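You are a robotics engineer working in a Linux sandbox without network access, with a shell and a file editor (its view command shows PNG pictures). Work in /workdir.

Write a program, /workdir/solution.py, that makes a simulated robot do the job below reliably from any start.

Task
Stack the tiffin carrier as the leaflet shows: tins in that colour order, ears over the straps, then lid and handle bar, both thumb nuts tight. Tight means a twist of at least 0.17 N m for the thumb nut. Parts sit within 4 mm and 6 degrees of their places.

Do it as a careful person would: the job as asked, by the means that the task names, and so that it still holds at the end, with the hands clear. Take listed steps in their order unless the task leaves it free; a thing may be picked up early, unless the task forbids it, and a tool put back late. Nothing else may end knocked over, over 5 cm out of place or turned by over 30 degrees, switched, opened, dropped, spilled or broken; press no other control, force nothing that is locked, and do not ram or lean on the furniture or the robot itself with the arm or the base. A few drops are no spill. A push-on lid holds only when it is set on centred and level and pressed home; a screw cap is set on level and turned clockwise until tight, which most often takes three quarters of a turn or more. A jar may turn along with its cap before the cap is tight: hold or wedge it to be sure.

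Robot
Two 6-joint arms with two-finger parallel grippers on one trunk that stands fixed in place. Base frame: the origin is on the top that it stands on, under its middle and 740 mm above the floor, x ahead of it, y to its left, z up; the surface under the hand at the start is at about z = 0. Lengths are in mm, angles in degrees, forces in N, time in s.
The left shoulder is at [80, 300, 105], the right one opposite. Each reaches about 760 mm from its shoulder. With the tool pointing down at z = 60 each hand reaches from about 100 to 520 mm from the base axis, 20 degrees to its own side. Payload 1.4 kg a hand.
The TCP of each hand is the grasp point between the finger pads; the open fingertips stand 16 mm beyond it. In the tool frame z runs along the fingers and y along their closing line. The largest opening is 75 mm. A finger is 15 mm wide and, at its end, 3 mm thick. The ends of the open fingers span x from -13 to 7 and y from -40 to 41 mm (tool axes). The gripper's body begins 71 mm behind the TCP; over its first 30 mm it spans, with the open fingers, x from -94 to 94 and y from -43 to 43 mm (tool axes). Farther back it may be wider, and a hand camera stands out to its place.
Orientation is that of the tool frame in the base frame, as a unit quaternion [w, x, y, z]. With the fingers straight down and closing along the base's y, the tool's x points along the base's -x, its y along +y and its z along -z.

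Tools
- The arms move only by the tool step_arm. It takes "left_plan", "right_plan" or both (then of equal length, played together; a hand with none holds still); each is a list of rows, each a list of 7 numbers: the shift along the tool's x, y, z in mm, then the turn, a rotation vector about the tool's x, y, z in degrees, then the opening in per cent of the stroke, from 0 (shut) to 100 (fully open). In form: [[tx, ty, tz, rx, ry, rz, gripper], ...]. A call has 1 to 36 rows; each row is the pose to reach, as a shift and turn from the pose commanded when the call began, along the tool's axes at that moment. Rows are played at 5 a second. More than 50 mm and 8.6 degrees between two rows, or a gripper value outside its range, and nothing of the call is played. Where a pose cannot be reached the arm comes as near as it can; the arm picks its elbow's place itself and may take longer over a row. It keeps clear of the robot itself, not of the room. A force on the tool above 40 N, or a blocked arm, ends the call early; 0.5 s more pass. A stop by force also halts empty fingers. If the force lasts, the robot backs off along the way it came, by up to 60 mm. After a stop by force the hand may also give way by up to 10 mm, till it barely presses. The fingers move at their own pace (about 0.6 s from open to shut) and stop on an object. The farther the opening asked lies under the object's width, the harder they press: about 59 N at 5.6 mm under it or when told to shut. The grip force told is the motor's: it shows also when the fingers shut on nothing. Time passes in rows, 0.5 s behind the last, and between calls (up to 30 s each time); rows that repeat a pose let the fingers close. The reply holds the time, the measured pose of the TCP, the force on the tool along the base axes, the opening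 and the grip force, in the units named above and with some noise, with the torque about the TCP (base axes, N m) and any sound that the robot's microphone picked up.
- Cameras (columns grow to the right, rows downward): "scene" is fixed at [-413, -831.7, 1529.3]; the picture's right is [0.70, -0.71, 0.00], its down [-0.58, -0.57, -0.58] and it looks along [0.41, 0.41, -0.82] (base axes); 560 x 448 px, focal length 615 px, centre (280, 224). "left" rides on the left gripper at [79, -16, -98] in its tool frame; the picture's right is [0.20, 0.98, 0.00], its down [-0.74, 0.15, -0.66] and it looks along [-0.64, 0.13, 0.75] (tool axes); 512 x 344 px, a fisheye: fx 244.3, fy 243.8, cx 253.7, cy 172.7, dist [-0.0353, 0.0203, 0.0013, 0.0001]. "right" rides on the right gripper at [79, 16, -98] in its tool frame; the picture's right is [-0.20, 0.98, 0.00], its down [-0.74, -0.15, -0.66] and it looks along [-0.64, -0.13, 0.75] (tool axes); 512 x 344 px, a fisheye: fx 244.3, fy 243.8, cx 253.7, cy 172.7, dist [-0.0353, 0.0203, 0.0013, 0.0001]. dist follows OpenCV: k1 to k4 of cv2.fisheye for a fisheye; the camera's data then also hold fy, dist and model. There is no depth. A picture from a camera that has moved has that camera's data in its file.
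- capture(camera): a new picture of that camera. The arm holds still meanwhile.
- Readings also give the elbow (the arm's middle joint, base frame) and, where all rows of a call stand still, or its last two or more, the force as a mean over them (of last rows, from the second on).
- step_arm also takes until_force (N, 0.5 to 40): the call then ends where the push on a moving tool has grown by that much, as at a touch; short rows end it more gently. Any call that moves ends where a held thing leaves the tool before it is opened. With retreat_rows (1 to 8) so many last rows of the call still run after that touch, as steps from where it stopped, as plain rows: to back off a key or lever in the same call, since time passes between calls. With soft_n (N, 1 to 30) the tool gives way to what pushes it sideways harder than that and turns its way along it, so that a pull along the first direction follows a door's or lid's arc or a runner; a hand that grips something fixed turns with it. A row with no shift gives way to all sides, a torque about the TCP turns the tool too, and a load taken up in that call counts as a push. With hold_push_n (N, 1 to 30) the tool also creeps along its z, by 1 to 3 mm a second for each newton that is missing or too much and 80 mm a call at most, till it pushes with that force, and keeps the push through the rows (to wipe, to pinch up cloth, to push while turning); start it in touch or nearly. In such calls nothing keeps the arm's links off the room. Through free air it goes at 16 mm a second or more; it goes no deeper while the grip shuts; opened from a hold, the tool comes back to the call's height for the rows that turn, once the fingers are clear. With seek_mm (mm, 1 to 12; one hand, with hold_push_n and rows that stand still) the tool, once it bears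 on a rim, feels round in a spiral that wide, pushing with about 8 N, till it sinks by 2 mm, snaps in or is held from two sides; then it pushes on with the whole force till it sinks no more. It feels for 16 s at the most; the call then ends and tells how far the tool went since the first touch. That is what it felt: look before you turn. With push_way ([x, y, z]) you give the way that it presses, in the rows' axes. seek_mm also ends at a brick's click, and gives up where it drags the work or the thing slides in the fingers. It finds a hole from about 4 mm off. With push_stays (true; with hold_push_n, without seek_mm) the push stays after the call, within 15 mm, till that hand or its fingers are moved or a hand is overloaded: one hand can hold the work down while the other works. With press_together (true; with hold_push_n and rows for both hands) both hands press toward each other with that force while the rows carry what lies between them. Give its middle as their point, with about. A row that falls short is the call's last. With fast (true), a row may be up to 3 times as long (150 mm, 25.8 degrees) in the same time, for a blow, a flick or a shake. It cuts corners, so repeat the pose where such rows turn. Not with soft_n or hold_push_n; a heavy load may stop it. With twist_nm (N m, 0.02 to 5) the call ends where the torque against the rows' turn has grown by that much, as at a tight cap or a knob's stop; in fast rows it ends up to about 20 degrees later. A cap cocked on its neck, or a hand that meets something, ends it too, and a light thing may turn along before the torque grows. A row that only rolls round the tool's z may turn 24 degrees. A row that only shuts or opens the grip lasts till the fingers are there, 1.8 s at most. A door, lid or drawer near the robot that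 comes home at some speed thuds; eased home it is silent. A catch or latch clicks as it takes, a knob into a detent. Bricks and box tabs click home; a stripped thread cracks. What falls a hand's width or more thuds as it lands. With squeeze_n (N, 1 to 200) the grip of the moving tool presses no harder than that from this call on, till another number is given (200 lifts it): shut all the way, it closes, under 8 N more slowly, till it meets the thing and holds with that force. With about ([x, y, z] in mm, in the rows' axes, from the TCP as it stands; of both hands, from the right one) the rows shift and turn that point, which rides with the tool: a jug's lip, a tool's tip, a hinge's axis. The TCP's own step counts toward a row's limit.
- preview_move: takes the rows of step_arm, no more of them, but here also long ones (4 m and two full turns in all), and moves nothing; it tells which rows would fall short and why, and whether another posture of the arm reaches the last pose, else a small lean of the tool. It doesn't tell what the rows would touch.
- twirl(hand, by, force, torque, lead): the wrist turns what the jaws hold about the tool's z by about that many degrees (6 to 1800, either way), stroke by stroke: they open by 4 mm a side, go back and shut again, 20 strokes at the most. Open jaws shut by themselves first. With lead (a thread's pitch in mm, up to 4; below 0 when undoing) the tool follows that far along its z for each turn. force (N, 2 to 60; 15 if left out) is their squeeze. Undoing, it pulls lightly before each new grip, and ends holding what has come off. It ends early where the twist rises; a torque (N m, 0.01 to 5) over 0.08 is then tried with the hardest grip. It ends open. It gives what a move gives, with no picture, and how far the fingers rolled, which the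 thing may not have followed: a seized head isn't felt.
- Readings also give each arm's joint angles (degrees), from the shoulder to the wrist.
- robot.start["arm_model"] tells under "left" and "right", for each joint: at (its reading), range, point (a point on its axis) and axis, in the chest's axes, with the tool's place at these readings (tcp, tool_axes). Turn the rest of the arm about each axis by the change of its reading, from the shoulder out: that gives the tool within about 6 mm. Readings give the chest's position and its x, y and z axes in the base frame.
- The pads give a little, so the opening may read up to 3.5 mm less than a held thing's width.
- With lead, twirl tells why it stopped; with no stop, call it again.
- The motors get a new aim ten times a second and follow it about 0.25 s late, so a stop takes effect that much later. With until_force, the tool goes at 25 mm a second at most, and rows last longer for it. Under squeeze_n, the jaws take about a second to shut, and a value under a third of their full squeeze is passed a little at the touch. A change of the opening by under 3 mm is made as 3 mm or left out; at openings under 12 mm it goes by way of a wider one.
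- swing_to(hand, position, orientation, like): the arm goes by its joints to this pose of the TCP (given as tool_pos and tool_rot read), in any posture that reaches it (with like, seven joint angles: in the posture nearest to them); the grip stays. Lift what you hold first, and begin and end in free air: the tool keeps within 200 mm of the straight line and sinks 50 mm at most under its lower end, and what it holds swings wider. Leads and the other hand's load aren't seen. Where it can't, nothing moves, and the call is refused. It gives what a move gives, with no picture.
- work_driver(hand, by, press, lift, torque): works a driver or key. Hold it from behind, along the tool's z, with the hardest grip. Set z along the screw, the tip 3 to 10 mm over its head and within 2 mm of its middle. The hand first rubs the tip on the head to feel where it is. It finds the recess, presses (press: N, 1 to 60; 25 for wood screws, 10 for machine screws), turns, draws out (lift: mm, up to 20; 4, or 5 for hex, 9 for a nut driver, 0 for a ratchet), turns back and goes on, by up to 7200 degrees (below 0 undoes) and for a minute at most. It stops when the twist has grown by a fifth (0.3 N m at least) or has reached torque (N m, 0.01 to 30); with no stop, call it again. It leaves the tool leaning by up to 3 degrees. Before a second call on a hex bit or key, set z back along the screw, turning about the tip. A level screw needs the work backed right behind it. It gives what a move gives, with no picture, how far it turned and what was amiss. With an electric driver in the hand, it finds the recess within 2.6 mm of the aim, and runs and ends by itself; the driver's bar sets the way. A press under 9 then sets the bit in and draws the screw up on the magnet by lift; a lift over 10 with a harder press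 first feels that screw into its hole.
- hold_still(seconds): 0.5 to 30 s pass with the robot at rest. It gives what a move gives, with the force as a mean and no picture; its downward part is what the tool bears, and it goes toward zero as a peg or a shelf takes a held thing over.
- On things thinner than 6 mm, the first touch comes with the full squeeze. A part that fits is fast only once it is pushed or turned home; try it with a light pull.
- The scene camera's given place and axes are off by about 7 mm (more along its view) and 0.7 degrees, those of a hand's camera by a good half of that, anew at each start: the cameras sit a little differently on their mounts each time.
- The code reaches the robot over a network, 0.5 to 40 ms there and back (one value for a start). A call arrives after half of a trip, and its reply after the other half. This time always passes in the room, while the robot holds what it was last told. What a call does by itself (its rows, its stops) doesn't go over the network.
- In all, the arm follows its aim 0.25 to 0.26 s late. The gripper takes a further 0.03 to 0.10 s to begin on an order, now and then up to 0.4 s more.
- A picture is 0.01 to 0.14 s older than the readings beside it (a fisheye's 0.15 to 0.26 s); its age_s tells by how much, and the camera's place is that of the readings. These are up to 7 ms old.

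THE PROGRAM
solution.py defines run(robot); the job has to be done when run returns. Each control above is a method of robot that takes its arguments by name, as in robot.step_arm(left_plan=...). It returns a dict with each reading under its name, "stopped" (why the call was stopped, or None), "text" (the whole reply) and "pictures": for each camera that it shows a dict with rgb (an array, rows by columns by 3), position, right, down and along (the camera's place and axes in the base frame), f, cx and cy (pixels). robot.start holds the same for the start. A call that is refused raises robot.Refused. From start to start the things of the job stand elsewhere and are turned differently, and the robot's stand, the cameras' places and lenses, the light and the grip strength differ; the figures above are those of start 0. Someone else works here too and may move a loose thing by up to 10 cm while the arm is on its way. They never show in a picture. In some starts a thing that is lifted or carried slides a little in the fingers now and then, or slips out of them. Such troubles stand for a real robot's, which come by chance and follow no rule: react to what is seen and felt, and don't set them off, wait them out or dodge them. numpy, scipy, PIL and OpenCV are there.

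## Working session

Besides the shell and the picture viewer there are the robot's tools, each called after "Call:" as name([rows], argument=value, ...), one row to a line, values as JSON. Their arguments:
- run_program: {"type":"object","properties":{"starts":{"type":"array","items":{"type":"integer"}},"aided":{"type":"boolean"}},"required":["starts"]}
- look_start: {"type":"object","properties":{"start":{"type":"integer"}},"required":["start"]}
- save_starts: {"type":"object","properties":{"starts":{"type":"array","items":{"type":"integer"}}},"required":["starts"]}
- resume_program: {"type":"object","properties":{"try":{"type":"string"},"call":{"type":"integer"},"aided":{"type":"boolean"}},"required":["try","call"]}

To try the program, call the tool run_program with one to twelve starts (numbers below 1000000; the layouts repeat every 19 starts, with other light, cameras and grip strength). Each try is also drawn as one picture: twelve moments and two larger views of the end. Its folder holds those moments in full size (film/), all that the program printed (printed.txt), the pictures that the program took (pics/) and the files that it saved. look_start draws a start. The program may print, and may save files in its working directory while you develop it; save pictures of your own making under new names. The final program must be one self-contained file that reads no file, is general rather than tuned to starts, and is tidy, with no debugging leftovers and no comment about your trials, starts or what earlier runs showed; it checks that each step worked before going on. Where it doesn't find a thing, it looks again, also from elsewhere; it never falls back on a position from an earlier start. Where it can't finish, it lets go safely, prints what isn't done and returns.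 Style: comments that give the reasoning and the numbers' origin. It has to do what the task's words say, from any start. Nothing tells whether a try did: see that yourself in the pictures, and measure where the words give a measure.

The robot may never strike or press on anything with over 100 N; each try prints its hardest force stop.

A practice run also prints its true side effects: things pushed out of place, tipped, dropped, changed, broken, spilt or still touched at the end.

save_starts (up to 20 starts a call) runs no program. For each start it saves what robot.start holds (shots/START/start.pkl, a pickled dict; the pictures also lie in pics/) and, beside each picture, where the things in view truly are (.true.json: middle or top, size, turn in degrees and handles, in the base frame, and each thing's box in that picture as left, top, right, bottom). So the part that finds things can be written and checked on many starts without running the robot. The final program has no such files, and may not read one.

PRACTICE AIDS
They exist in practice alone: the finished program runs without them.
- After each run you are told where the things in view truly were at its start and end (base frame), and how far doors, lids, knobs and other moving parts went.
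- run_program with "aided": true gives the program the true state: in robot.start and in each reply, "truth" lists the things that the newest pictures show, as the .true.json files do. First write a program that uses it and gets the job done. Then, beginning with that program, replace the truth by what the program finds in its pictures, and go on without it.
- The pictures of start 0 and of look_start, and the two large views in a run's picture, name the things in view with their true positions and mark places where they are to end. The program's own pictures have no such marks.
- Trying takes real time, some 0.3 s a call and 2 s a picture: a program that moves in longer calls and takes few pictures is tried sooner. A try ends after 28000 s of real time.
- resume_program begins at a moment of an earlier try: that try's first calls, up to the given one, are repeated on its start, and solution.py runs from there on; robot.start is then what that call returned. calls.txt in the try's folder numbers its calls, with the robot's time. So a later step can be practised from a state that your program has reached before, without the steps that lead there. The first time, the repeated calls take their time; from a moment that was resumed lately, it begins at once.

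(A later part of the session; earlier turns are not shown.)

```bash
cd /workdir; cat src/e_arm.py src/f_world.py
```

```text
# ---------------------------------------------------------------- arms

OPEN = 75.0


class Setback(Exception):
    """A step did not work out; the message says how."""


class Halted(Setback):
    """A move ended early."""


class Body:
    """Something whose pose T, in the frame of its parent (None: the table's), is being estimated."""

    def __init__(self, parent, T):
        self.parent, self.T, self.at = parent, T, None

    def place(self):
        return self.T if self.parent is None else self.parent.place() @ self.T

    def middle(self):
        return self.place()[:3, 3]

    def twists(self):
        """How each of its unknowns moves it: shifts of the table's origin over turns, one column each."""
        return carry(self.place())

    def correct(self, step):
        self.T = self.T @ nudge(step)


def carry(T):
    """The matrix that restates a small nudge of T as a shift and turn in the frame that T is given in."""
    R = T[:3, :3]
    return np.block([[R, np.radians(np.cross(T[:3, 3], R.T).T)], [np.zeros((3, 3)), R]])


@lru_cache(maxsize=None)
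def hand_balls(opening, camera_side):
    """The fingers, the gripper's body, the wrist and the camera on its stalk, in the tool frame."""
    z, back, thick = np.array(FINGER[::-1], float).T
    balls = []
    for at in (14.8, 10, 4, -4, -14, -26, -38, -52):
        radius, rear = np.interp(at, z, thick) / 2, np.interp(at, z, back)
        across = np.linspace(rear + radius, FINGER_FRONT - radius, 4 if at > 0 else 5)
        balls.append(beads([[x, s * (opening / 2 + radius), at] for x in across for s in BOTH], radius))
    return np.vstack(balls + [beads([[x, y, -82] for x in (-76, -44, -11) for y in (-28, 0, 28)], 22),
                              beads([[-44, 0, -120], [-44, 0, -155]], 31),
                              beads([[x, camera_side * 16, -108] for x in range(15, 75, 12)], 7),
                              beads([[88, camera_side * 16, -108]], 19)])


class Arm(Body):
    """One arm: its motors, and what is known of how its true pose differs from the readings.

    Its unknowns are each joint's offset, its bend under weight, and its play at present. Its parent is its
    stand, and its camera a body on it. All three are worked out from what the camera sees.
    """
    # Standard deviations: the offsets (degrees) follow from the 2 to 6 degrees that the tool may be off, the
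    # bend (degrees per N m) and the play (degrees) are those of light geared joints.
    OFFSET = np.array([0.6, 0.6, 0.6, 3.0, 2.0, 4.0])
    BEND = np.array([0.0, 0.04, 0.07, 0.3, 0.5, 0.5])
    PLAY = np.array([0.11, 0.04, 0.05, 0.07, 0.09, 0.07])
    STIFFNESS = np.array([1.4, 1.4, 1.4, 0.17, 0.17, 0.17])  # N m for each degree that a joint is behind its aim

    def __init__(self, robot, hand):
        self.robot, self.hand, self.chain = robot, hand, Chain(robot.start, hand)
        super().__init__(Body(None, pose(None, self.chain.base)), None)
        self.offset, self.bend, self.play = np.zeros(6), self.BEND.copy(), np.zeros(6)
        self.sent, self.in_step = read_pose(robot.start, hand), False
        self.q = self.chain.solve(self.sent)
        self.travelled, self.opening, self.width = np.zeros(6), OPEN, OPEN
        self.friction, self.sag = np.zeros(6), np.zeros(6)
        self.held, self.reply = None, robot.start
        self.reserved = []  # if any, the postures that the other arm has to leave free instead of the present one
        self.lens = View(robot.start["pictures"][hand])
        self.camera = Body(self, inv(self.sent) @ self.lens.T)
        # The gripper is a neutral dark grey, so its colour in the picture is the camera's cast.
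        whole = self.lens.free.copy()
        self.lens.mask_gripper(self.camera.T, OPEN)
        greys = self.lens.rgb[cv2.erode(whole - self.lens.free, np.ones((31, 31), np.uint8)) > 0] + 1
        self.gain = 1 / np.median(greys / greys.mean(1, keepdims=True), axis=0)

    # ---- where it truly is

    def bent(self, q):
        return q + self.offset + self.play + self.bend * self.chain.burden(q)

    def stand(self):
        return self.parent.T @ pose(None, -self.chain.base)

    def place(self, q=None):
        return self.stand() @ self.chain.forward(self.bent(self.q if q is None else q))

    def posture(self, T):
        """The motors' angles at which the tool truly is at T (one pose or many)."""
        q = self.chain.solve(inv(self.stand()) @ T)
        return 2 * q - self.bent(q - self.offset) - self.offset

    def twists(self):
        _, points, axes = self.chain.frames(self.bent(self.q))
        turns = carry(self.stand()) @ np.c_[np.radians(np.cross(points, axes)), axes].T
        return np.hstack([turns, turns * self.chain.burden(self.q), turns])

    def correct(self, step):
        self.offset, self.bend, self.play = np.array([self.offset, self.bend, self.play]) + step.reshape(3, 6)

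    def balls(self, q, opening):
        """Centres and radii of balls that fill the hand and, in the last LINK_BALLS, the links."""
        T, points, axes = self.chain.frames(self.bent(q))
        foot, shoulder, elbow, pitch, wrist, _ = np.moveaxis(points, -2, 0)
        links = [wrist + 55 * axes[..., 4, :], wrist, *np.linspace(pitch, elbow, 6),
                 *np.linspace(elbow, shoulder, 6)[1:], foot + 30 * UP]
        hand = hand_balls(round(opening), int(np.sign(self.camera.T[1, 3])))
        centres = np.concatenate([apply(T, hand[:, :3]), np.stack(links, -2)], -2)
        return apply(self.stand(), centres), np.r_[hand[:, 3], 36, 40, [45] * 11, 65]

    LINK_BALLS = 14

    # ---- talking to the robot

    def note(self, reply):
        self.reply, self.width = reply, reply[self.hand + "_gripper_width"]
        q = self.chain.solve(read_pose(reply, self.hand))
        self.travelled += np.abs(q - self.q)
        self.q = q

    def picture(self):
        # A fisheye's picture is up to 0.26 s old, and the arm is 0.26 s late.
        self.note(self.robot.hold_still(seconds=0.5))
        view = View(self.robot.capture(camera=self.hand)["pictures"][self.hand], self.gain)
        view.mask_gripper(self.camera.T, self.width)
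        return view

    def regain_step(self):
        """Rows count from the pose last commanded, which isn't told after a stop: command one anew."""
        self.sent = self.chain.forward(self.q + self.sag)
        x, y, z, w = Rotation.from_matrix(self.sent[:3, :3]).as_quat()
        try:
            self.note(self.robot.swing_to(hand=self.hand, position=self.sent[:3, 3].tolist(),
                                          orientation=[w, x, y, z], like=self.feels("joint angles").tolist()))
            self.in_step = not self.reply["stopped"]
        except self.robot.Refused:
            self.sent = self.chain.forward(self.q)

    def send(self, aims, opening=None, **options):
        """Play motor angles as rows, splitting any step that is too long for one. True if all were played."""
        if not self.in_step:
            self.regain_step()
        self.opening = self.opening if opening is None else opening
        last, rows = self.chain.solve(self.sent), []
        for aim in aims:
            step = gap(*self.chain.forward(np.array([last, aim])))
            pieces = 1 + int(max(np.linalg.norm(step[:3]) / 47, np.linalg.norm(step[3:]) / 8.2))
            rows += list(np.linspace(last, aim, pieces + 1)[1:])
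            last = aim
        for poses in np.array_split(self.chain.forward(np.array(rows)), 1 + (len(rows) - 1) // 36):
            plan = np.c_[gap(self.sent, poses), np.full(len(poses), 100 * self.opening / OPEN)].round(5)
            self.note(self.robot.step_arm(**{self.hand + "_plan": plan.tolist()}, **options))
            self.sent = poses[-1]
            if self.reply["stopped"] or any("out of reach" in key for key in self.reply):
                self.sent, self.in_step = read_pose(self.reply, self.hand), False
                return False
        return True

    def grip(self, opening, **options):
        self.opening = opening
        self.note(self.robot.step_arm(**{self.hand + "_plan": [[0] * 6 + [100 * opening / OPEN]] * 2}, **options))

    def grips(self, shape):
        """Whether the fingers stand as far apart as on such a part. The pads give by up to 3.5 mm."""
        return max(shape.width - 4.5, 1) < self.width < shape.width + 6

    # ---- moving against friction

    def band(self, q):
        """How far (degrees) each joint stays behind its aim: friction, which grows with the load on it."""
        usual = np.array([0.3, 0.28, 0.58, 0.58, 0.5, 0.45]) + [0, 0.065, 0, 0, 0, 0] * np.abs(self.chain.burden(q))
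        return usual + self.friction

    def lead(self, postures, ways, rate, **options):
        """Aim each joint ahead by its friction, and by its sag under the load; learn both from the miss, at this rate."""
        if not self.send(postures + self.sag + self.band(postures) * ways, **options):
            raise Halted("the %s arm stopped (%s)" % (self.hand, self.reply["stopped"] or "out of reach"))
        short = rate * np.clip(postures[-1] - self.q, -0.8, 0.8)
        self.friction = np.clip(self.friction + short * ways[-1], -0.2, 0.5)
        self.sag = np.clip(self.sag + short * bool(self.held), -1.2, 1.2)

    def follow(self, postures, free=True, **options):
        """Go through these postures. Unless it is in free air, a miss says nothing of the arm."""
        way, ways = np.zeros(6), []
        for step in np.diff(postures, axis=0, prepend=[self.q]):
            way = np.clip(way + step / 0.15, -1, 1)
            ways.append(way)
        self.lead(postures, np.array(ways), 0.1 * free, **options)

    def line(self, goal, stride=8.0, start=None):
        """Postures that take the tool straight to a pose, so many mm a row."""
        start = self.place() if start is None else start
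        step = gap(start, goal)
        count = 1 + int(max(np.linalg.norm(step[:3]) / stride, np.linalg.norm(step[3:]) / 4))
        postures = self.posture(start @ nudge(np.linspace(0, step, count + 1)[1:]))
        if self.chain.margin(postures).min() < 1:
            raise Setback("a straight move lies beyond the arm's reach")
        return postures

    def glide(self, goal, stride=8.0, **options):
        self.follow(self.line(goal, stride), **options)

    def settle(self, goal, tolerance):
        """Every call lands about 1 mm off, anew each time: call again until the readings say it is there."""
        for calls in range(12):
            miss = gap(self.place(), goal)
            if np.linalg.norm(miss[:3]) < tolerance and np.linalg.norm(miss[3:]) < 1.0:
                break
            self.glide(goal, free=False)
        say("settle", calls, miss)  # dev

    # ---- finer than a call lands
    #
    # A joint that is aimed at where it stands stays there, as friction swallows the scatter of the call. So a held
    # part is first edged into place above its goal, and then lowered by the shoulder alone.

    def landing(self, goal, points):
        """Where the shoulder alone would bring these points of the held part, against the part being at goal.

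        Returns the shoulder's angle to go; the misses that would be left, in goal's axes: of the points (mm), then of
        the part's tilt (degrees); and how each joint's degree changes them.
        """
        parts = inv(goal) @ self.place(self.q + 0.1 * np.vstack([np.zeros(6), np.eye(6)])) @ self.held.T
        off = np.concatenate([apply(parts, points) - points, np.degrees(parts[:, None, :3, 2] - UP)], axis=1)
        off[1:] = (off[1:] - off[0]) / 0.1
        shoulder = -off[:, :-1, 2].mean(1) / off[2, :-1, 2].mean()
        off = off + shoulder[:, None, None] * off[2]
        return shoulder[0], off[0], off[1:]

    def per_degree(self):
        """How far (mm) a degree of the shoulder lowers the hand."""
        return -self.chain.jacobian(self.q)[2, 1]

    def above(self, T, height):
        """The pose from which the shoulder alone lowers the tool to T."""
        return self.place(self.posture(T) - np.eye(6)[1] * height / self.per_degree())

    def aim(self, goal, points, slack, hover):
        """Edge the held part, hovering so high, to where it would land within slack. Returns how far off it began."""
        scale = np.vstack([np.tile([*slack, 1.5], (len(points), 1)), [2.5] * 3])
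        errors = []
        for _ in range(25):
            shoulder, miss, slopes = self.landing(goal, points)
            height = shoulder * self.per_degree()
            errors.append(np.linalg.norm(miss / scale, axis=1).max())
            if errors[-1] < 1 and abs(height - hover) < 3:
                break
            # The wrist's joints are the ones to use: their steps are the finest at the tool.
            A = (slopes / scale).reshape(6, -1)
            step = -np.linalg.solve(A @ A.T + 0.8 * np.diag([30, 1e3, 10, 1, 1, 1]), A @ (miss / scale).ravel())
            step[1] = (height - hover) / self.per_degree() * (abs(height - hover) > 2)
            self.lead((self.q + step)[None], np.clip(step / 0.1, -1, 1)[None], 0.25)
        say("aim", np.round(errors, 1).tolist(), "h %.1f" % height)  # dev
        return errors[0] if len(errors) > 1 else 0.0

    def dip(self, depth):
        """Lower the hand by the shoulder alone, or raise it."""
        shoulder = np.eye(6)[1:2]
        self.lead(self.q + depth / self.per_degree() * shoulder * [[0.4], [0.75], [1]], np.sign(depth) * shoulder, 0)

    def rise(self, height):
        """Straight up; but by the shoulder alone where the tool can't keep its turn up there."""
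        goal = raised(self.place(), height)
        if min(self.chain.margin(self.q), self.chain.margin(self.posture(goal))) > 2:
            self.glide(goal, free=False)
        else:
            self.dip(-height)

    def press(self, force):
        """Push on what the fingertips touch with this force (N), by aiming each soft joint beyond where it stands."""
        step = np.degrees(self.chain.jacobian(self.q)[:3]).T @ force / 1000 / self.STIFFNESS
        # Across the fingers the wrist gives 11 mm for each newton, and the hand would go that far if it slid off.
        step *= min(1, 65 / np.linalg.norm(self.chain.jacobian(self.q)[:3] @ step))
        self.follow(self.q + np.linspace(0, step, 7)[1:], free=False)

    def feels(self, reading):
        return np.array(self.reply[self.hand + "_" + reading])


# ---------------------------------------------------------------- what is where

NUDGED = spread_of(0.7, 0.05, 0.05, 0.5)  # how far a touch may shift the frame, which stands loose


class Part(Body):
    """A part of the job. It lies on the table, is held (parent: an arm) or is stacked (parent: the frame)."""

    def __init__(self, name, shape):
        super().__init__(None, None)
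        self.name, self.shape = name, shape
        self.last_seen = np.array([340.0, 0.0, 0.0])  # where a search begins: at first, the middle of the table
        self.tints = {}  # colours seen so far, by swatch
        self.credit = 0  # rises with each sighting and falls with each miss; below zero its place is forgotten

    def place(self):
        if self.T is None:
            raise Setback("the %s isn't where it was" % self.name)
        return super().place()

    def whereabouts(self):
        return self.last_seen if self.T is None else self.middle()

    def hue(self, swatch=0):
        """Its colour's direction away from grey, which paper and enamel share under any light."""
        colour = np.median(self.tints.get(swatch, [0 * UP]), axis=0)
        return unit(colour - colour.mean())


class World:
    """One Kalman filter over the poses of all parts and the errors of both arms and cameras.

    The readings are degrees off, but the same parts seen from several postures show by how much.
    """

    def __init__(self, robot):
        self.arms = [Arm(robot, "right"), Arm(robot, "left")]
        self.frame, self.lid, self.bar = Part("frame", FRAME), Part("lid", LID), Part("handle bar", BAR)
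        self.tins = [Part("tin", TIN) for _ in range(3)]
        self.nuts = [Part("thumb nut", NUT) for _ in range(2)]
        self.leaflet = Part("leaflet", LEAFLET)
        self.parts = [*self.tins, self.lid, self.frame, self.leaflet, self.bar, *self.nuts]
        self.settling, self.view, self.seen = True, None, {}
        self.failed = []  # dev
        doubts = {part: np.zeros(6) for part in self.parts}
        for arm in self.arms:
            doubts[arm.parent] = [6, 6, 6, 1, 1, 0.5]
            doubts[arm] = np.r_[Arm.OFFSET, 0.7 * Arm.BEND, Arm.PLAY]
            doubts[arm.camera] = [2.5, 2.5, 6, 0.3, 0.3, 0.3]
        self.bodies, first = list(doubts), 0
        for body, doubt in doubts.items():
            body.at, first = slice(first, first + len(doubt)), first + len(doubt)
        self.spread = np.diag(np.concatenate(list(doubts.values())) ** 2)

    def known(self):
        return [part for part in self.parts if part.T is not None]

    def solids(self, without=()):
        return [solid.moved(part.place()) for part in self.known() if part not in without for solid in part.shape.solids]

    def stack(self):
        return [part for part in self.parts if self.frame in (part, part.parent)]

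    def shows_stack(self, seen):
        """A nut doesn't count, as the carrier may have swung about it."""
        return any(part in seen and part.shape is not NUT for part in self.stack())

    # ---- the filter

    def forget(self, part):
        part.last_seen, part.parent, part.T = part.whereabouts(), None, None
        self.spread[part.at], self.spread[:, part.at] = 0, 0

    def assume(self, part, T, spread, parent=None):
        """Start anew on a part: it lies about at T."""
        self.forget(part)
        part.parent, part.T, part.credit = parent, T, 0
        self.loosen(part, spread)

    def hand_over(self, part, parent, spread):
        """From now on the part moves with this parent; spread is how far the change of hold may shift it."""
        change = np.eye(len(self.spread))
        change[part.at] = self.relation(parent, part)
        self.spread = change @ self.spread @ change.T
        part.parent, part.T = parent, part.place() if parent is None else inv(parent.place()) @ part.place()
        self.loosen(part, spread)
        for arm in self.arms:
            arm.held = next((part for part in self.parts if part.parent is arm), None)

    def loosen(self, part, spread):
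        self.spread[part.at, part.at] += spread

    def shake(self, arm):
        """The joints' play is new after a move: the base joint's after half a degree, the others' later."""
        kept = np.exp(-arm.travelled / [0.5, 10, 10, 10, 3, 3] - 0.1)
        at = np.arange(arm.at.stop - 6, arm.at.stop)
        self.spread[at] *= kept[:, None]
        self.spread[:, at] *= kept
        self.spread[at, at] += (1 - kept ** 2) * Arm.PLAY ** 2
        arm.play, arm.travelled = arm.play * kept, np.zeros(6)

    def relation(self, body, part):
        """How each unknown nudges the part as seen from the body."""
        slopes = np.zeros((6, len(self.spread)))
        for link, sign in ((part, 1), (body, -1)):
            while link is not None:
                slopes[:, link.at] += sign * link.twists()
                link = link.parent
        return carry(inv(part.place())) @ slopes

    def doubt(self, body, part):
        slopes = self.relation(body, part)
        return slopes @ self.spread @ slopes.T

    def fuse(self, arm, view, part, sighting):
        """Take a sighting into account. False, and nothing changes, if it is too far from what was expected."""
        seen = inv(view.T) @ sighting.T
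        # Blur and shading shift neighbouring samples alike, so an outline is worth about 15 independent ones.
        weight = sighting.weight * min(1, 15 / sighting.found.sum())
        total, doubt = np.zeros(len(self.spread)), self.doubt(arm.camera, part)
        # A big correction is only as good as its straight-line estimate: to about a twentieth.
        floor = spread_of(0.08, 0.08, 0.05, 0.05) + 0.002 * doubt
        if part.shape is NUT:
            # A third of a pixel in its size is 2 % of its range; and in the hand, each look repeats that error.
            vague = apply(inv(seen), 0 * UP) * (0.3 if part is arm.held else 0.02)
            floor[:3, :3] += np.outer(vague, vague)
        for turn in range(3):
            slopes = self.relation(arm.camera, part)
            miss = gap(part.place(), arm.camera.place() @ seen) + sighting.pull + slopes @ total
            trust = np.linalg.solve(np.eye(6) + weight @ (slopes @ self.spread @ slopes.T + floor), weight)
            # Chance passes 35 with six unknowns about once in 200000 times.
            if turn == 0: sighting.surprise = miss @ trust @ miss  # dev
            if turn == 0 and miss @ trust @ miss > 35:
                return False
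            gain = self.spread @ slopes.T @ trust
            step, total = gain @ miss - total, gain @ miss
            for body in self.bodies:
                if step[body.at].any():
                    body.correct(step[body.at])
        self.spread -= gain @ slopes @ self.spread
        self.spread = (self.spread + self.spread.T) / 2
        view.T = arm.camera.place()
        return True

    # ---- looking

    def rough(self, arm):
        """Whether a joint's offset is still unknown to a degree or more."""
        return self.spread[arm.at, arm.at].diagonal().max() > 1

    def look(self, arm):
        """Take a picture and bring everything in it up to date. Returns the sightings by part."""
        view, seen, missed = arm.picture(), {}, []
        self.shake(arm)
        view.T = arm.camera.place()
        # The dark rims and the green lid are found from far off their expected place, and so help with the rest.
        for part in sorted(self.known(), key=lambda p: (not p.shape.bold, np.linalg.norm(p.middle() - view.T[:3, 3]))):
            if np.linalg.norm(part.middle() - view.T[:3, 3]) > part.shape.sight or (self.rough(arm) and not part.shape.bold):
                continue
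            held = part is arm.held
            sighting = fit_near(view, part.shape, part.place(), self.doubt(arm.camera, part), self.solids([part]), held)
            if sighting and not (sighting.share > part.shape.enough - 0.1 * held and self.accept(arm, view, part, sighting, seen)):
                if part.parent is None and sighting.count >= part.shape.plenty:
                    missed.append(part)
                self.failed.append((part, sighting))  # dev
        for shape in (TIN, LID, FRAME, LEAFLET, BAR, NUT):
            wanted = [part for part in self.parts if part.shape is shape and (part.T is None or part in missed)]
            if wanted and (shape.bold or not self.rough(arm)):
                self.search(arm, view, wanted, seen)
        for part in set(missed) - set(seen):
            part.credit -= 1
            if part.credit < 0 and not any(other.parent is part for other in self.parts):
                self.forget(part)
        self.view, self.seen = view, seen
        return seen

    def accept(self, arm, view, part, sighting, seen):
        """Fuse a sighting; where it doesn't suit the part's last place, the part has moved, or the frame with it."""
        way, before = np.linalg.norm(gap(part.place(), sighting.T)[:3]), self.spread.copy()
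        mover = self.frame if part.parent is self.frame else part
        if mover is arm.held or mover.shape is NUT:
            moved = spread_of(2 + way, 2 + way, 5 + way, 3)
        else:
            moved = spread_of(2 + way, *((0, 0) if mover.shape.grounded else (way / 5, way / 10)), 2 + way)
        for loose in (0, 1):
            self.loosen(mover, loose * moved)
            self.loosen(part, loose * spread_of(0.5, 0.5, 0.3, 0.3))
            if self.fuse(arm, view, part, sighting):
                seen[part] = sighting
                sighting.moved = loose  # dev
                part.credit = min(part.credit + 1, 3)
                self.sample_colours(view, part)
                return True
        self.spread = before
        return False

    def sample_colours(self, view, part):
        T, eye = part.place(), view.T[:3, 3]
        for index, points in enumerate(part.shape.swatches(apply(inv(T), eye))):
            for solid in self.solids([part]):
                points = points[~solid.hides(eye, apply(T, points), 3)]
            for colour in view.patch(T, points):
                part.tints.setdefault(index, []).append(colour)

    def search(self, arm, view, wanted, seen):
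        """Search the whole picture for parts of one shape that are unknown or not where they were."""
        shape, eye = wanted[0].shape, view.T[:3, 3]
        middle = eye + 170 * unit(view.T[:3, 2] * [1, 1, 0])
        if shape is LEAFLET:
            peaks = leaflet_peaks(view)
        elif shape is NUT:
            peaks = brass_peaks(view)
        else:
            # Until the arm's errors are known, the table may seem to lie 25 mm higher or lower.
            levels = (-20, 5, 30) if self.rough(arm) else (0,) if shape.grounded else (BOARD,)
            peaks = distinct([peak for level in levels for peak in outline_peaks(view, shape, level, middle, 260, 8)], 8)
        for score, T in peaks:
            others = [part for part in self.known() if part not in wanted]
            blockers = self.solids(wanted)
            if score < 0.25 or np.linalg.norm(T[:3, 3] - eye) > shape.sight:
                continue
            if any(part.shape is shape and apart(part.middle(), T[:3, 3]) < shape.room for part in others):
                continue
            sighting = work_out(view, shape, T, blockers)
            if sighting.count < shape.plenty or sighting.share < shape.enough + 0.1 or not shape.likely(view, sighting):
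                continue
            part = min(wanted, key=lambda p: min(apart(p.whereabouts(), sighting.T[:3, 3]), 130 + (p.T is not None)))
            if part.T is not None and apart(part.middle(), sighting.T[:3, 3]) > 130:
                continue
            self.adopt(arm, view, part, sighting, seen)
            wanted = [other for other in wanted if other is not part]
            if not wanted:
                return

    def adopt(self, arm, view, part, sighting, seen):
        """Take a sighting from a search as this part."""
        if part.T is not None and part.shape is not NUT:
            # It may be where it was, and the camera elsewhere than thought. Of its like turns, take the nearest.
            turn = heading((inv(sighting.T) @ part.place())[:3, 0])
            sighting.turn(turn if part.shape.round else 180.0 * round(turn / 180))
            if self.accept(arm, view, part, sighting, seen):
                return
        (x, y, _), yaw = sighting.T[:3, 3], heading(sighting.T[:3, 0])
        if part.shape.grounded:
            self.assume(part, upright([x, y, 0], yaw), spread_of(60, 0.5, 0.1, 20))
        elif self.settling and part.shape.bold:
            # That the first parts seen stand level on their boards is what tells which way is up.
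            self.assume(part, upright([x, y, BOARD], yaw), spread_of(60, 3, 0.1, 20))
        else:
            self.assume(part, sighting.T, spread_of(8, 8, 20, 0.1 if part.shape.round else 20))
        part.tints = {}
        self.accept(arm, view, part, sighting, seen)

    def search_stack(self):
        """Search the last picture for the loaded frame: its top part tells where it is, the rest how it is turned."""
        view, frame, stack = self.view, self.frame, self.stack()
        top = max(stack, key=lambda part: (part.shape.bold, part.middle()[2]))

        def match(T):
            frame.T = T
            return sum((view.rate(*in_view(view, part.shape, part.place(), self.solids([part])), 2.0) - 0.3).sum()
                       for part in stack)

        for _, T in outline_peaks(view, top.shape, top.middle()[2], top.middle(), 130, 3):
            sighting = Sighting(view, top.shape, T, spread_of(10, 2, 1, 0.1), (), (8, 5, 3, 2))
            if sighting.share > 0.5 and top.shape.likely(view, sighting):
                moved = shifted(frame.T, (sighting.T[:3, 3] - top.middle()) * [1, 1, 0])
                frame.T = max(moved @ upright(0 * UP, np.arange(-90, 90, 2.0)), key=match)
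                return self.loosen(frame, spread_of(4, 0.5, 0.1, 6))
```

```bash
cd /workdir; cat src/g_plan.py src/h_hand.py
```

```text
# ---------------------------------------------------------------- planning

# The camera mast between the arms, which leans back, and the wall right behind the leaflet's stand.
FIXTURES = [drum(55, 0, 200), drum(70, 200, 600, -70), Solid([1670, 0, 0], [1000] * 3)]
# All that the two tall things may take up, as long as they haven't been seen.
UNSEEN = {"frame": block(130, 900, 900, 0, 180),
          "leaflet": block(0, LEAFLET.HIGH, 900, -100, 0).moved(upright([465, 0, 0]) @ LEAFLET.SHEET)}


class Planner:
    """Finds postures and ways for the arms that keep clear of everything known."""

    def __init__(self, world):
        self.world, self.free_left = world, 490.0

    def side_wall(self):
        """The table stands in a corner. Its left wall is half a metre off at least, and a hand's length past any part."""
        lying = [part.middle()[1] + 170 for part in self.world.known() if part.parent is None]
        self.free_left = max([self.free_left, *lying])
        return Solid([0, self.free_left + 1000, 0], [1000] * 3)

    def other(self, arm):
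        return next(other for other in self.world.arms if other is not arm)

    def room(self, arm, q, opening=None, without=(), floor=BOARD):
        """The least distance (mm) from the arm and what it holds to anything else, for each of the postures q."""
        centres, radii = arm.balls(q, arm.width if opening is None else opening)
        hand, links = slice(None, -Arm.LINK_BALLS), slice(-6, None)
        own = np.linalg.norm(centres[:, hand, None] - centres[:, None, links], axis=-1)
        least = (own - radii[hand, None] - radii[links]).min((1, 2)) + 10
        centres, radii = centres[:, :-3], radii[:-3]
        if arm.held and arm.held not in without:
            load = arm.held.shape.balls
            centres = np.concatenate([centres, apply(arm.place(q) @ arm.held.T, load[:, :3])], 1)
            radii = np.r_[radii, load[:, 3]]
        # The fingertips have to come nearer to the table than anything else.
        free = centres[..., 2] - floor + 12 * (radii < 3)
        unseen = [UNSEEN[part.name] for part in self.world.parts if part.T is None and part.name in UNSEEN]
        for solid in self.world.solids([arm.held, *without]) + FIXTURES + unseen + [self.side_wall()]:
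            free = np.minimum(free, solid.distance(centres))
        other = self.other(arm)
        middles, sizes = other.balls(np.array(other.reserved or [other.q]), other.width)
        for size in set(np.ceil(sizes / 6) * 6):
            balls = KDTree(middles[:, np.ceil(sizes / 6) * 6 == size].reshape(-1, 3))
            free = np.minimum(free, balls.query(centres, distance_upper_bound=size + 100)[0] - size - 12)
        return np.minimum(least, (free - radii).min(1))

    def route(self, arm, goal, opening):
        """Postures, one a row, of a curve to the goal that rises as far as it has to."""
        ends = np.array([arm.q, goal])
        rises = [np.linalg.pinv(arm.chain.jacobian(q)[:3]) @ UP for q in ends]
        s = np.linspace(0, 1, 41)[:, None]
        # Cloth and other things that aren't part of the job lie up to 60 mm high.
        at_ends = self.room(arm, ends, opening, floor=55)
        for attempt, height in enumerate([0, 40, 90, 160, 250, 350] + list(CHANCE.uniform(30, 400, 60))):
            pulls = ends + height * np.array(rises) * (CHANCE.uniform(0.2, 1.2, (2, 1)) if attempt > 5 else 1)
            via = pulls.mean(0) + (CHANCE.normal(0, 30, 6) if attempt > 5 else 0)
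            corners = (ends[0], pulls[0], via, pulls[1], ends[1])
            path = sum(k * s ** i * (1 - s) ** (4 - i) * q for i, (k, q) in enumerate(zip((1, 4, 6, 4, 1), corners)))
            if arm.chain.margin(path).min() < min(2, arm.chain.margin(ends).min() - 0.01):
                continue
            poses = arm.chain.forward(path)
            steps = gap(poses[:-1], poses[1:])
            shift, turn = np.linalg.norm(steps[:, :3], axis=1), np.linalg.norm(steps[:, 3:], axis=1)
            gone = np.r_[0, np.cumsum(shift)]
            needed = np.minimum(np.minimum(at_ends[0] + 0.15 * gone, at_ends[1] + 0.15 * (gone[-1] - gone)), 22) - 2
            if (self.room(arm, path, opening, floor=55) >= needed).all():
                # Rows of 40 mm or 7.5 degrees, shorter at both ends so that nothing is jerked.
                effort = np.r_[0, np.cumsum(np.maximum(shift / 40, turn / 7.5))]
                rows = np.arange(int(effort[-1]) + 3)
                pace = np.cumsum(np.minimum(0.35 + 0.4 * np.minimum(rows, rows[::-1]), 1))
                return np.array([np.interp(pace / pace[-1] * effort[-1], effort, joint) for joint in path.T]).T
        return None

    def travel(self, arm, goal, opening=None):
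        """Move through free air to a posture."""
        path = self.route(arm, goal, max(arm.width, opening or 0))
        if path is None:
            raise Setback("there is no clear way for the %s arm" % arm.hand)
        arm.follow(path, opening=opening)

    def park(self, arm):
        """High up and turned outward, where the other arm has the table to itself."""
        outward = 15 if arm.hand == "left" else -40
        goal = arm.posture(pose(tool_axes(outward, 45), arm.chain.base + 270 * flat(outward) + 300 * UP))
        if np.abs(goal - arm.q).max() > 10:
            self.travel(arm, goal)

    def vantages(self, arm, points, near, far, steepness=35.0, without=()):
        """Postures, with open fingers, from which the camera sees all these points; the nearest ones first."""
        count, points = 12000, np.atleast_2d(points)
        axes = tool_axes(*CHANCE.uniform([-180, -35, -35], [180, 60, 35], (count, 3)).T)
        # The line of sight in the camera's frame: within 25 degrees of the middle, on the side away from the hand.
        rays = unit(np.c_[CHANCE.uniform([-0.45, -0.45], [0.45, 0.1], (count, 2)), np.ones(count)])
        ahead = apply(arm.camera.T, rays * CHANCE.uniform(near, far, (count, 1)))
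        tools = pose(axes, points.mean(0) - (axes @ ahead[..., None])[..., 0])
        q, cameras = arm.posture(tools), tools @ arm.camera.T
        good = (arm.chain.margin(q) > 4) & (np.abs(q[:, 4]) < 60) & (np.abs(q[:, 0]) < 100)
        good &= unit(cameras[:, :3, 3] - points.mean(0))[:, 2] > np.sin(np.radians(steepness))
        good &= arm.lens.shows(arm.lens.pixels(apply(inv(cameras), points))).all(1)
        good[np.flatnonzero(good)[500:]] = False
        good[good] = self.room(arm, q[good], OPEN, floor=40) > 22
        solids = self.world.solids(without)
        for i in sorted(np.flatnonzero(good), key=lambda i: np.abs(q[i] - arm.q).max()):
            eye = cameras[i, :3, 3]
            if not any(solid.hides(eye, points, 0).any() for solid in solids):
                yield q[i], eye

    def view(self, arm, points, near, far, earlier=(), **options):
        """Go to where the camera sees these points, well apart from the earlier viewpoints, and look."""
        middle = np.atleast_2d(points).mean(0)
        for least in (40, 20, 0):
            for q, eye in self.vantages(arm, points, near, far, **options):
                fresh = all(unit(eye - middle) @ unit(old - middle) < np.cos(np.radians(least)) for old in earlier)
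                if fresh and self.route(arm, q, OPEN) is not None:
                    self.travel(arm, q, OPEN)
                    return self.world.look(arm)
        return {}

    def best(self, arm, stations, cost, opening, without):
        """The index of the best of many plans, or None. Each station holds one tool pose for each plan."""
        q = arm.posture(np.array(stations))
        margin = arm.chain.margin(q).min(0)
        # Near a joint's limit nothing is left to correct with, and with the wrist far over the joints line up.
        merit = np.minimum(margin, 12) - cost - np.nan_to_num(np.abs(q[..., 4]).max(0) / 25) ** 2
        able = np.flatnonzero(margin > 4)
        able = able[np.argsort(-merit[able])]
        for batch in np.array_split(able, 1 + len(able) // 250) if len(able) else ():
            room = np.min([self.room(arm, station[batch], opening, without) for station in q], axis=0)
            if room.max() > 3:
                chosen = np.argmax(np.where(room > 3, merit[batch] + 1.5 * np.minimum(room, 12), -np.inf))
                say("best", arm.hand[0], len(able), "room %.1f margin %.1f cost %.1f" % (room[chosen], margin[batch[chosen]], cost[batch[chosen]]), q[-1, batch[chosen]].round())  # dev
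                return batch[chosen]
        return None


# ---------------------------------------------------------------- taking and setting down

LIFT = 45.0  # a part is approached from, and lifted to, this height above its place
FINGERTIP = np.array([1.0, 0.0, 12.0])  # where small things are held, in the tool frame


def holds(shape, count, any_lean=False):
    """Random ways to hold a part, as tool poses in its frame, and how awkward each is.

    The fingers close level, and may lean about their closing line. At 22 degrees their tapered ends point straight
    down; beyond -25 the gripper and beyond 45 the camera comes down to the table.
    """
    yaw, side = CHANCE.uniform(-180, 180, count), np.zeros(count)
    lean = CHANCE.uniform(*((-60, 80) if any_lean else (-20, 45)), count)
    half_turn = CHANCE.choice([0, 180], count)
    if shape is TIN:
        # By its wall, 40 degrees or more from the ears: it is wider than the hand opens.
        around = CHANCE.uniform(40, 140, count) * CHANCE.choice(BOTH, count)
        yaw, on_pad, on_part = around + 90 + half_turn, [-2, 0, -1], spin(2, around) @ [TIN.RIM, 0, TIN.RIM_Z]
    elif shape is BAR:
        yaw, side, on_pad, on_part = half_turn, CHANCE.uniform(-30, 30, count), [0, 0, 5], BAR.GRIP_Z * UP
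    else:
        on_pad, on_part = FINGERTIP, NUT.MIDDLE if shape is NUT else (LID.KNOB_TOP - 4.5) * UP
    axes = tool_axes(yaw, lean, side)
    return pose(axes, on_part - axes @ on_pad), ((lean - 22) / 12) ** 2 + (side / 10) ** 2


class Handling(Planner):
    """Finding, taking and setting down loose parts."""

    def __init__(self, world):
        super().__init__(world)
        self.level_spots = []

    def alone(self, arm):
        self.park(self.other(arm))
        return arm

    def nearer(self, point):
        """The nearer arm, unless only the other one's hand is empty."""
        return min(self.world.arms, key=lambda arm: (bool(arm.held), apart(arm.chain.base, point)))

    def find(self, part):
        """Look over the table, outward from where it last was, until the part is known."""
        spots = np.mgrid[140:560:40, -520:460:40, 10:11].reshape(3, -1).T.astype(float)
        worth, eyes = np.exp(-apart(spots, part.last_seen) / 150), []
        for _ in range(16):
            if part.T is not None:
                return
            middle = spots[np.argmax((apart(spots[:, None], spots) < 90) @ worth)]
            self.view(self.alone(self.nearer(middle)), middle, 240, 340, eyes[-2:], steepness=45)
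            view = self.world.view
            eyes.append(view.T[:3, 3])
            shown = view.shows(view.project(spots)) & (np.linalg.norm(spots - eyes[-1], axis=1) < 0.9 * part.shape.sight)
            for solid in self.world.solids():
                shown &= ~solid.hides(eyes[-1], spots, 0)
            worth *= np.where(shown, 0.3, 1) * np.where(apart(spots, middle) < 90, 0.6, 1)
        if part.T is None:
            raise Setback("the %s is nowhere to be seen" % part.name)

    def find_frame(self):
        """See the frame and what is stacked on it, wherever it has been pushed."""
        world, eyes = self.world, []
        for _ in range(8):
            self.find(world.frame)
            arm, top = self.alone(self.nearer(world.frame.middle())), max(part.middle()[2] for part in world.stack())
            seen = self.view(arm, world.frame.middle() + (top + 20) * UP, 230, 320, eyes[-2:], without=world.stack())
            eyes.append(arm.camera.middle())
            if any(part in seen for part in world.stack() if not (part.shape.bold or part.shape.round)):
                return
            if len(world.stack()) > 1:
                world.search_stack()
        raise Setback("the frame is nowhere to be seen")

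    def examine(self, part):
        """Look at a loose part from close by until two looks from different sides agree on how it lies."""
        eyes, agreed = [], 0
        for _ in range(8):
            self.find(part)
            before, arm = part.place(), self.alone(self.nearer(part.middle()))
            seen = self.view(arm, apply(before, part.shape.balls[:, :3]), *part.shape.close, eyes[-2:], without=[part])
            eyes.append(arm.camera.middle())
            same = part in seen and tilt(inv(before) @ part.place()) < 8 and apart(part.middle(), before[:3, 3]) < 4
            agreed = agreed + 1 if same else int(part in seen)
            if agreed >= 2:
                return
        raise Setback("it isn't clear how the %s lies" % part.name)

    def lift_for(self, part):
        """How far a part has to rise straight up to be free; on the frame, past the studs."""
        frame = self.world.frame
        on_frame = frame.T is not None and apart(part.middle(), frame.middle()) < 30
        return max(LIFT, on_frame * (FRAME.STUD_TOP + 5 - part.middle()[2]))

    def plan_hold(self, arm, part, uses=()):
        """A hold by which this arm can take the part and bring it to each of `uses`, and the turn to give it there."""
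        count = 6000
        tools, cost = holds(part.shape, count, any_lean=part.shape is NUT and not uses)
        turns = upright(0 * UP, CHANCE.uniform(0, 360, count) if part.shape.round else CHANCE.choice([0, 180], count))
        taken = part.place() @ tools
        if part.shape is NUT:
            # Both fingers have to come equally near to the table, however it lies.
            cost = cost + (taken[:, 2, 1] / 0.04) ** 2
        stations = [taken, raised(taken, self.lift_for(part))] + [use @ turns @ tools for use in uses]
        index = self.best(arm, stations, cost, part.shape.width + 20, [part])
        return None if index is None else (tools[index], turns[index])

    def take(self, arm, part, uses=()):
        """Pick up a part. Returns the turn about its axis with which it can be brought to `uses`."""
        world, width = self.world, part.shape.width
        for _ in range(4):
            plan, before = self.plan_hold(arm, part, uses), part.place()
            if plan is None:
                raise Setback("the %s hand can't take the %s where it lies" % (arm.hand, part.name))
            hold, turn = plan
            self.travel(arm, arm.posture(raised(before @ hold, LIFT)), width + 20)
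            # Someone may have moved it while the arm was on its way.
            if part not in world.look(arm):
                world.forget(part)
                raise Setback("the %s isn't where it was" % part.name)
            moved = gap(before, part.place())
            if np.linalg.norm(moved[:3]) < 6 and np.linalg.norm(moved[3:]) < 8:
                break
        else:
            raise Setback("the %s doesn't lie still" % part.name)
        goal = part.place() @ hold
        arm.glide(raised(goal, 3))
        arm.settle(goal, 1.2 if part.shape.round else 2.0)
        arm.grip(0, squeeze_n=200)
        say("closed", part.name, arm.width, arm.reply[arm.hand + "_finger_force"], gap(goal, arm.place()))  # dev
        if arm.grips(part.shape):
            world.hand_over(part, arm, spread_of(1.5, 1, 2, 0 if part.shape.round else 3))
            was = part.T  # dev
            arm.glide(raised(goal, self.lift_for(part)))
            if self.sees_load(arm):
                say("in hand", gap(was, part.T), np.sqrt(world.doubt(arm, part).diagonal()), "sag", arm.sag)  # dev
                return turn
            arm.glide(raised(goal, 1))
        self.let_go(arm, None, width)
        raise Setback("the %s didn't come along" % part.name)

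    def sees_load(self, arm):
        """Look at the held part, which may have slid in the fingers."""
        for spread in (spread_of(0.2, 0.2, 0.2, 0.1), spread_of(3, 3, 6, 3)):
            self.world.loosen(arm.held, spread)
            if arm.held in self.world.look(arm):
                return True
        return False

    def let_go(self, arm, parent, width):
        """Open just enough, and rise clear."""
        arm.grip(width + 14)
        if arm.held:
            self.world.hand_over(arm.held, parent, spread_of(1.5, 1.5, 2, 1))
        arm.sag = np.zeros(6)
        arm.rise(35)

    def set_down(self, arm):
        """Stand the held part where a tin stood, as the board is level there; if it can be, in both arms' reach."""
        part, count = arm.held, 1500
        # A nut that was taken lying on its rim can't be brought quite upright; from under 30 degrees it falls on its hub.
        tip = CHANCE.uniform(-28, 28, count) * (part.shape is NUT)
        closing = unit(part.T[1, :3] * [1, 1, 0])
        turned = pose(spin(2, CHANCE.uniform(0, 360, count)) @ rot(np.outer(tip, closing)),
                      np.outer(NUT.HUB * np.abs(np.sin(np.radians(tip))), UP))
        for spot in sorted(self.level_spots, key=lambda spot: max(apart(spot, each.chain.base) for each in self.world.arms)):
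            places = upright(spot) @ turned
            if min(solid.distance(spot + 12 * UP) for solid in self.world.solids([part])) < 30:
                continue
            tools = places @ inv(part.T)
            index = self.best(arm, [raised(tools, 10), raised(tools, LIFT)], np.abs(tip), arm.width + 14, ())
            if index is not None:
                break
        else:
            raise Setback("there is no place to set the %s down" % part.name)
        self.travel(arm, arm.posture(raised(tools[index], LIFT)))
        self.sees_load(arm)
        goal = places[index] @ inv(part.T)
        arm.glide(raised(goal, 6))
        arm.glide(raised(goal, -1.5), 3, free=False)
        self.let_go(arm, None, part.shape.width)
        say("set down", spot, tip[index])  # dev
        self.world.assume(part, upright(spot, heading(places[index][:3, 0])), spread_of(3, 1, 1, 3))
        if part not in self.world.look(arm) or tilt(part.place()) > 5:
            self.examine(part)

    def recover(self):
        """After a setback: get both hands clear and empty, and learn what became of what they held."""
        world = self.world
        for arm in world.arms:
            part, arm.reserved = arm.held, []
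            arm.note(arm.robot.hold_still(seconds=1.0))
            if part and arm.grips(part.shape):
                arm.rise(self.lift_for(part))
            elif part:
                self.let_go(arm, None, part.shape.width)
                world.loosen(part, spread_of(5, 5, 10, 5))
                if part not in world.look(arm):
                    world.forget(part)
            elif self.room(arm, arm.q[None])[0] < 15:
                self.let_go(arm, None, min(arm.width, NUT.width))
        if world.frame.T is None or not world.shows_stack(world.seen):
            self.find_frame()
        for arm in world.arms:
            if arm.held:
                self.set_down(self.alone(arm))
```

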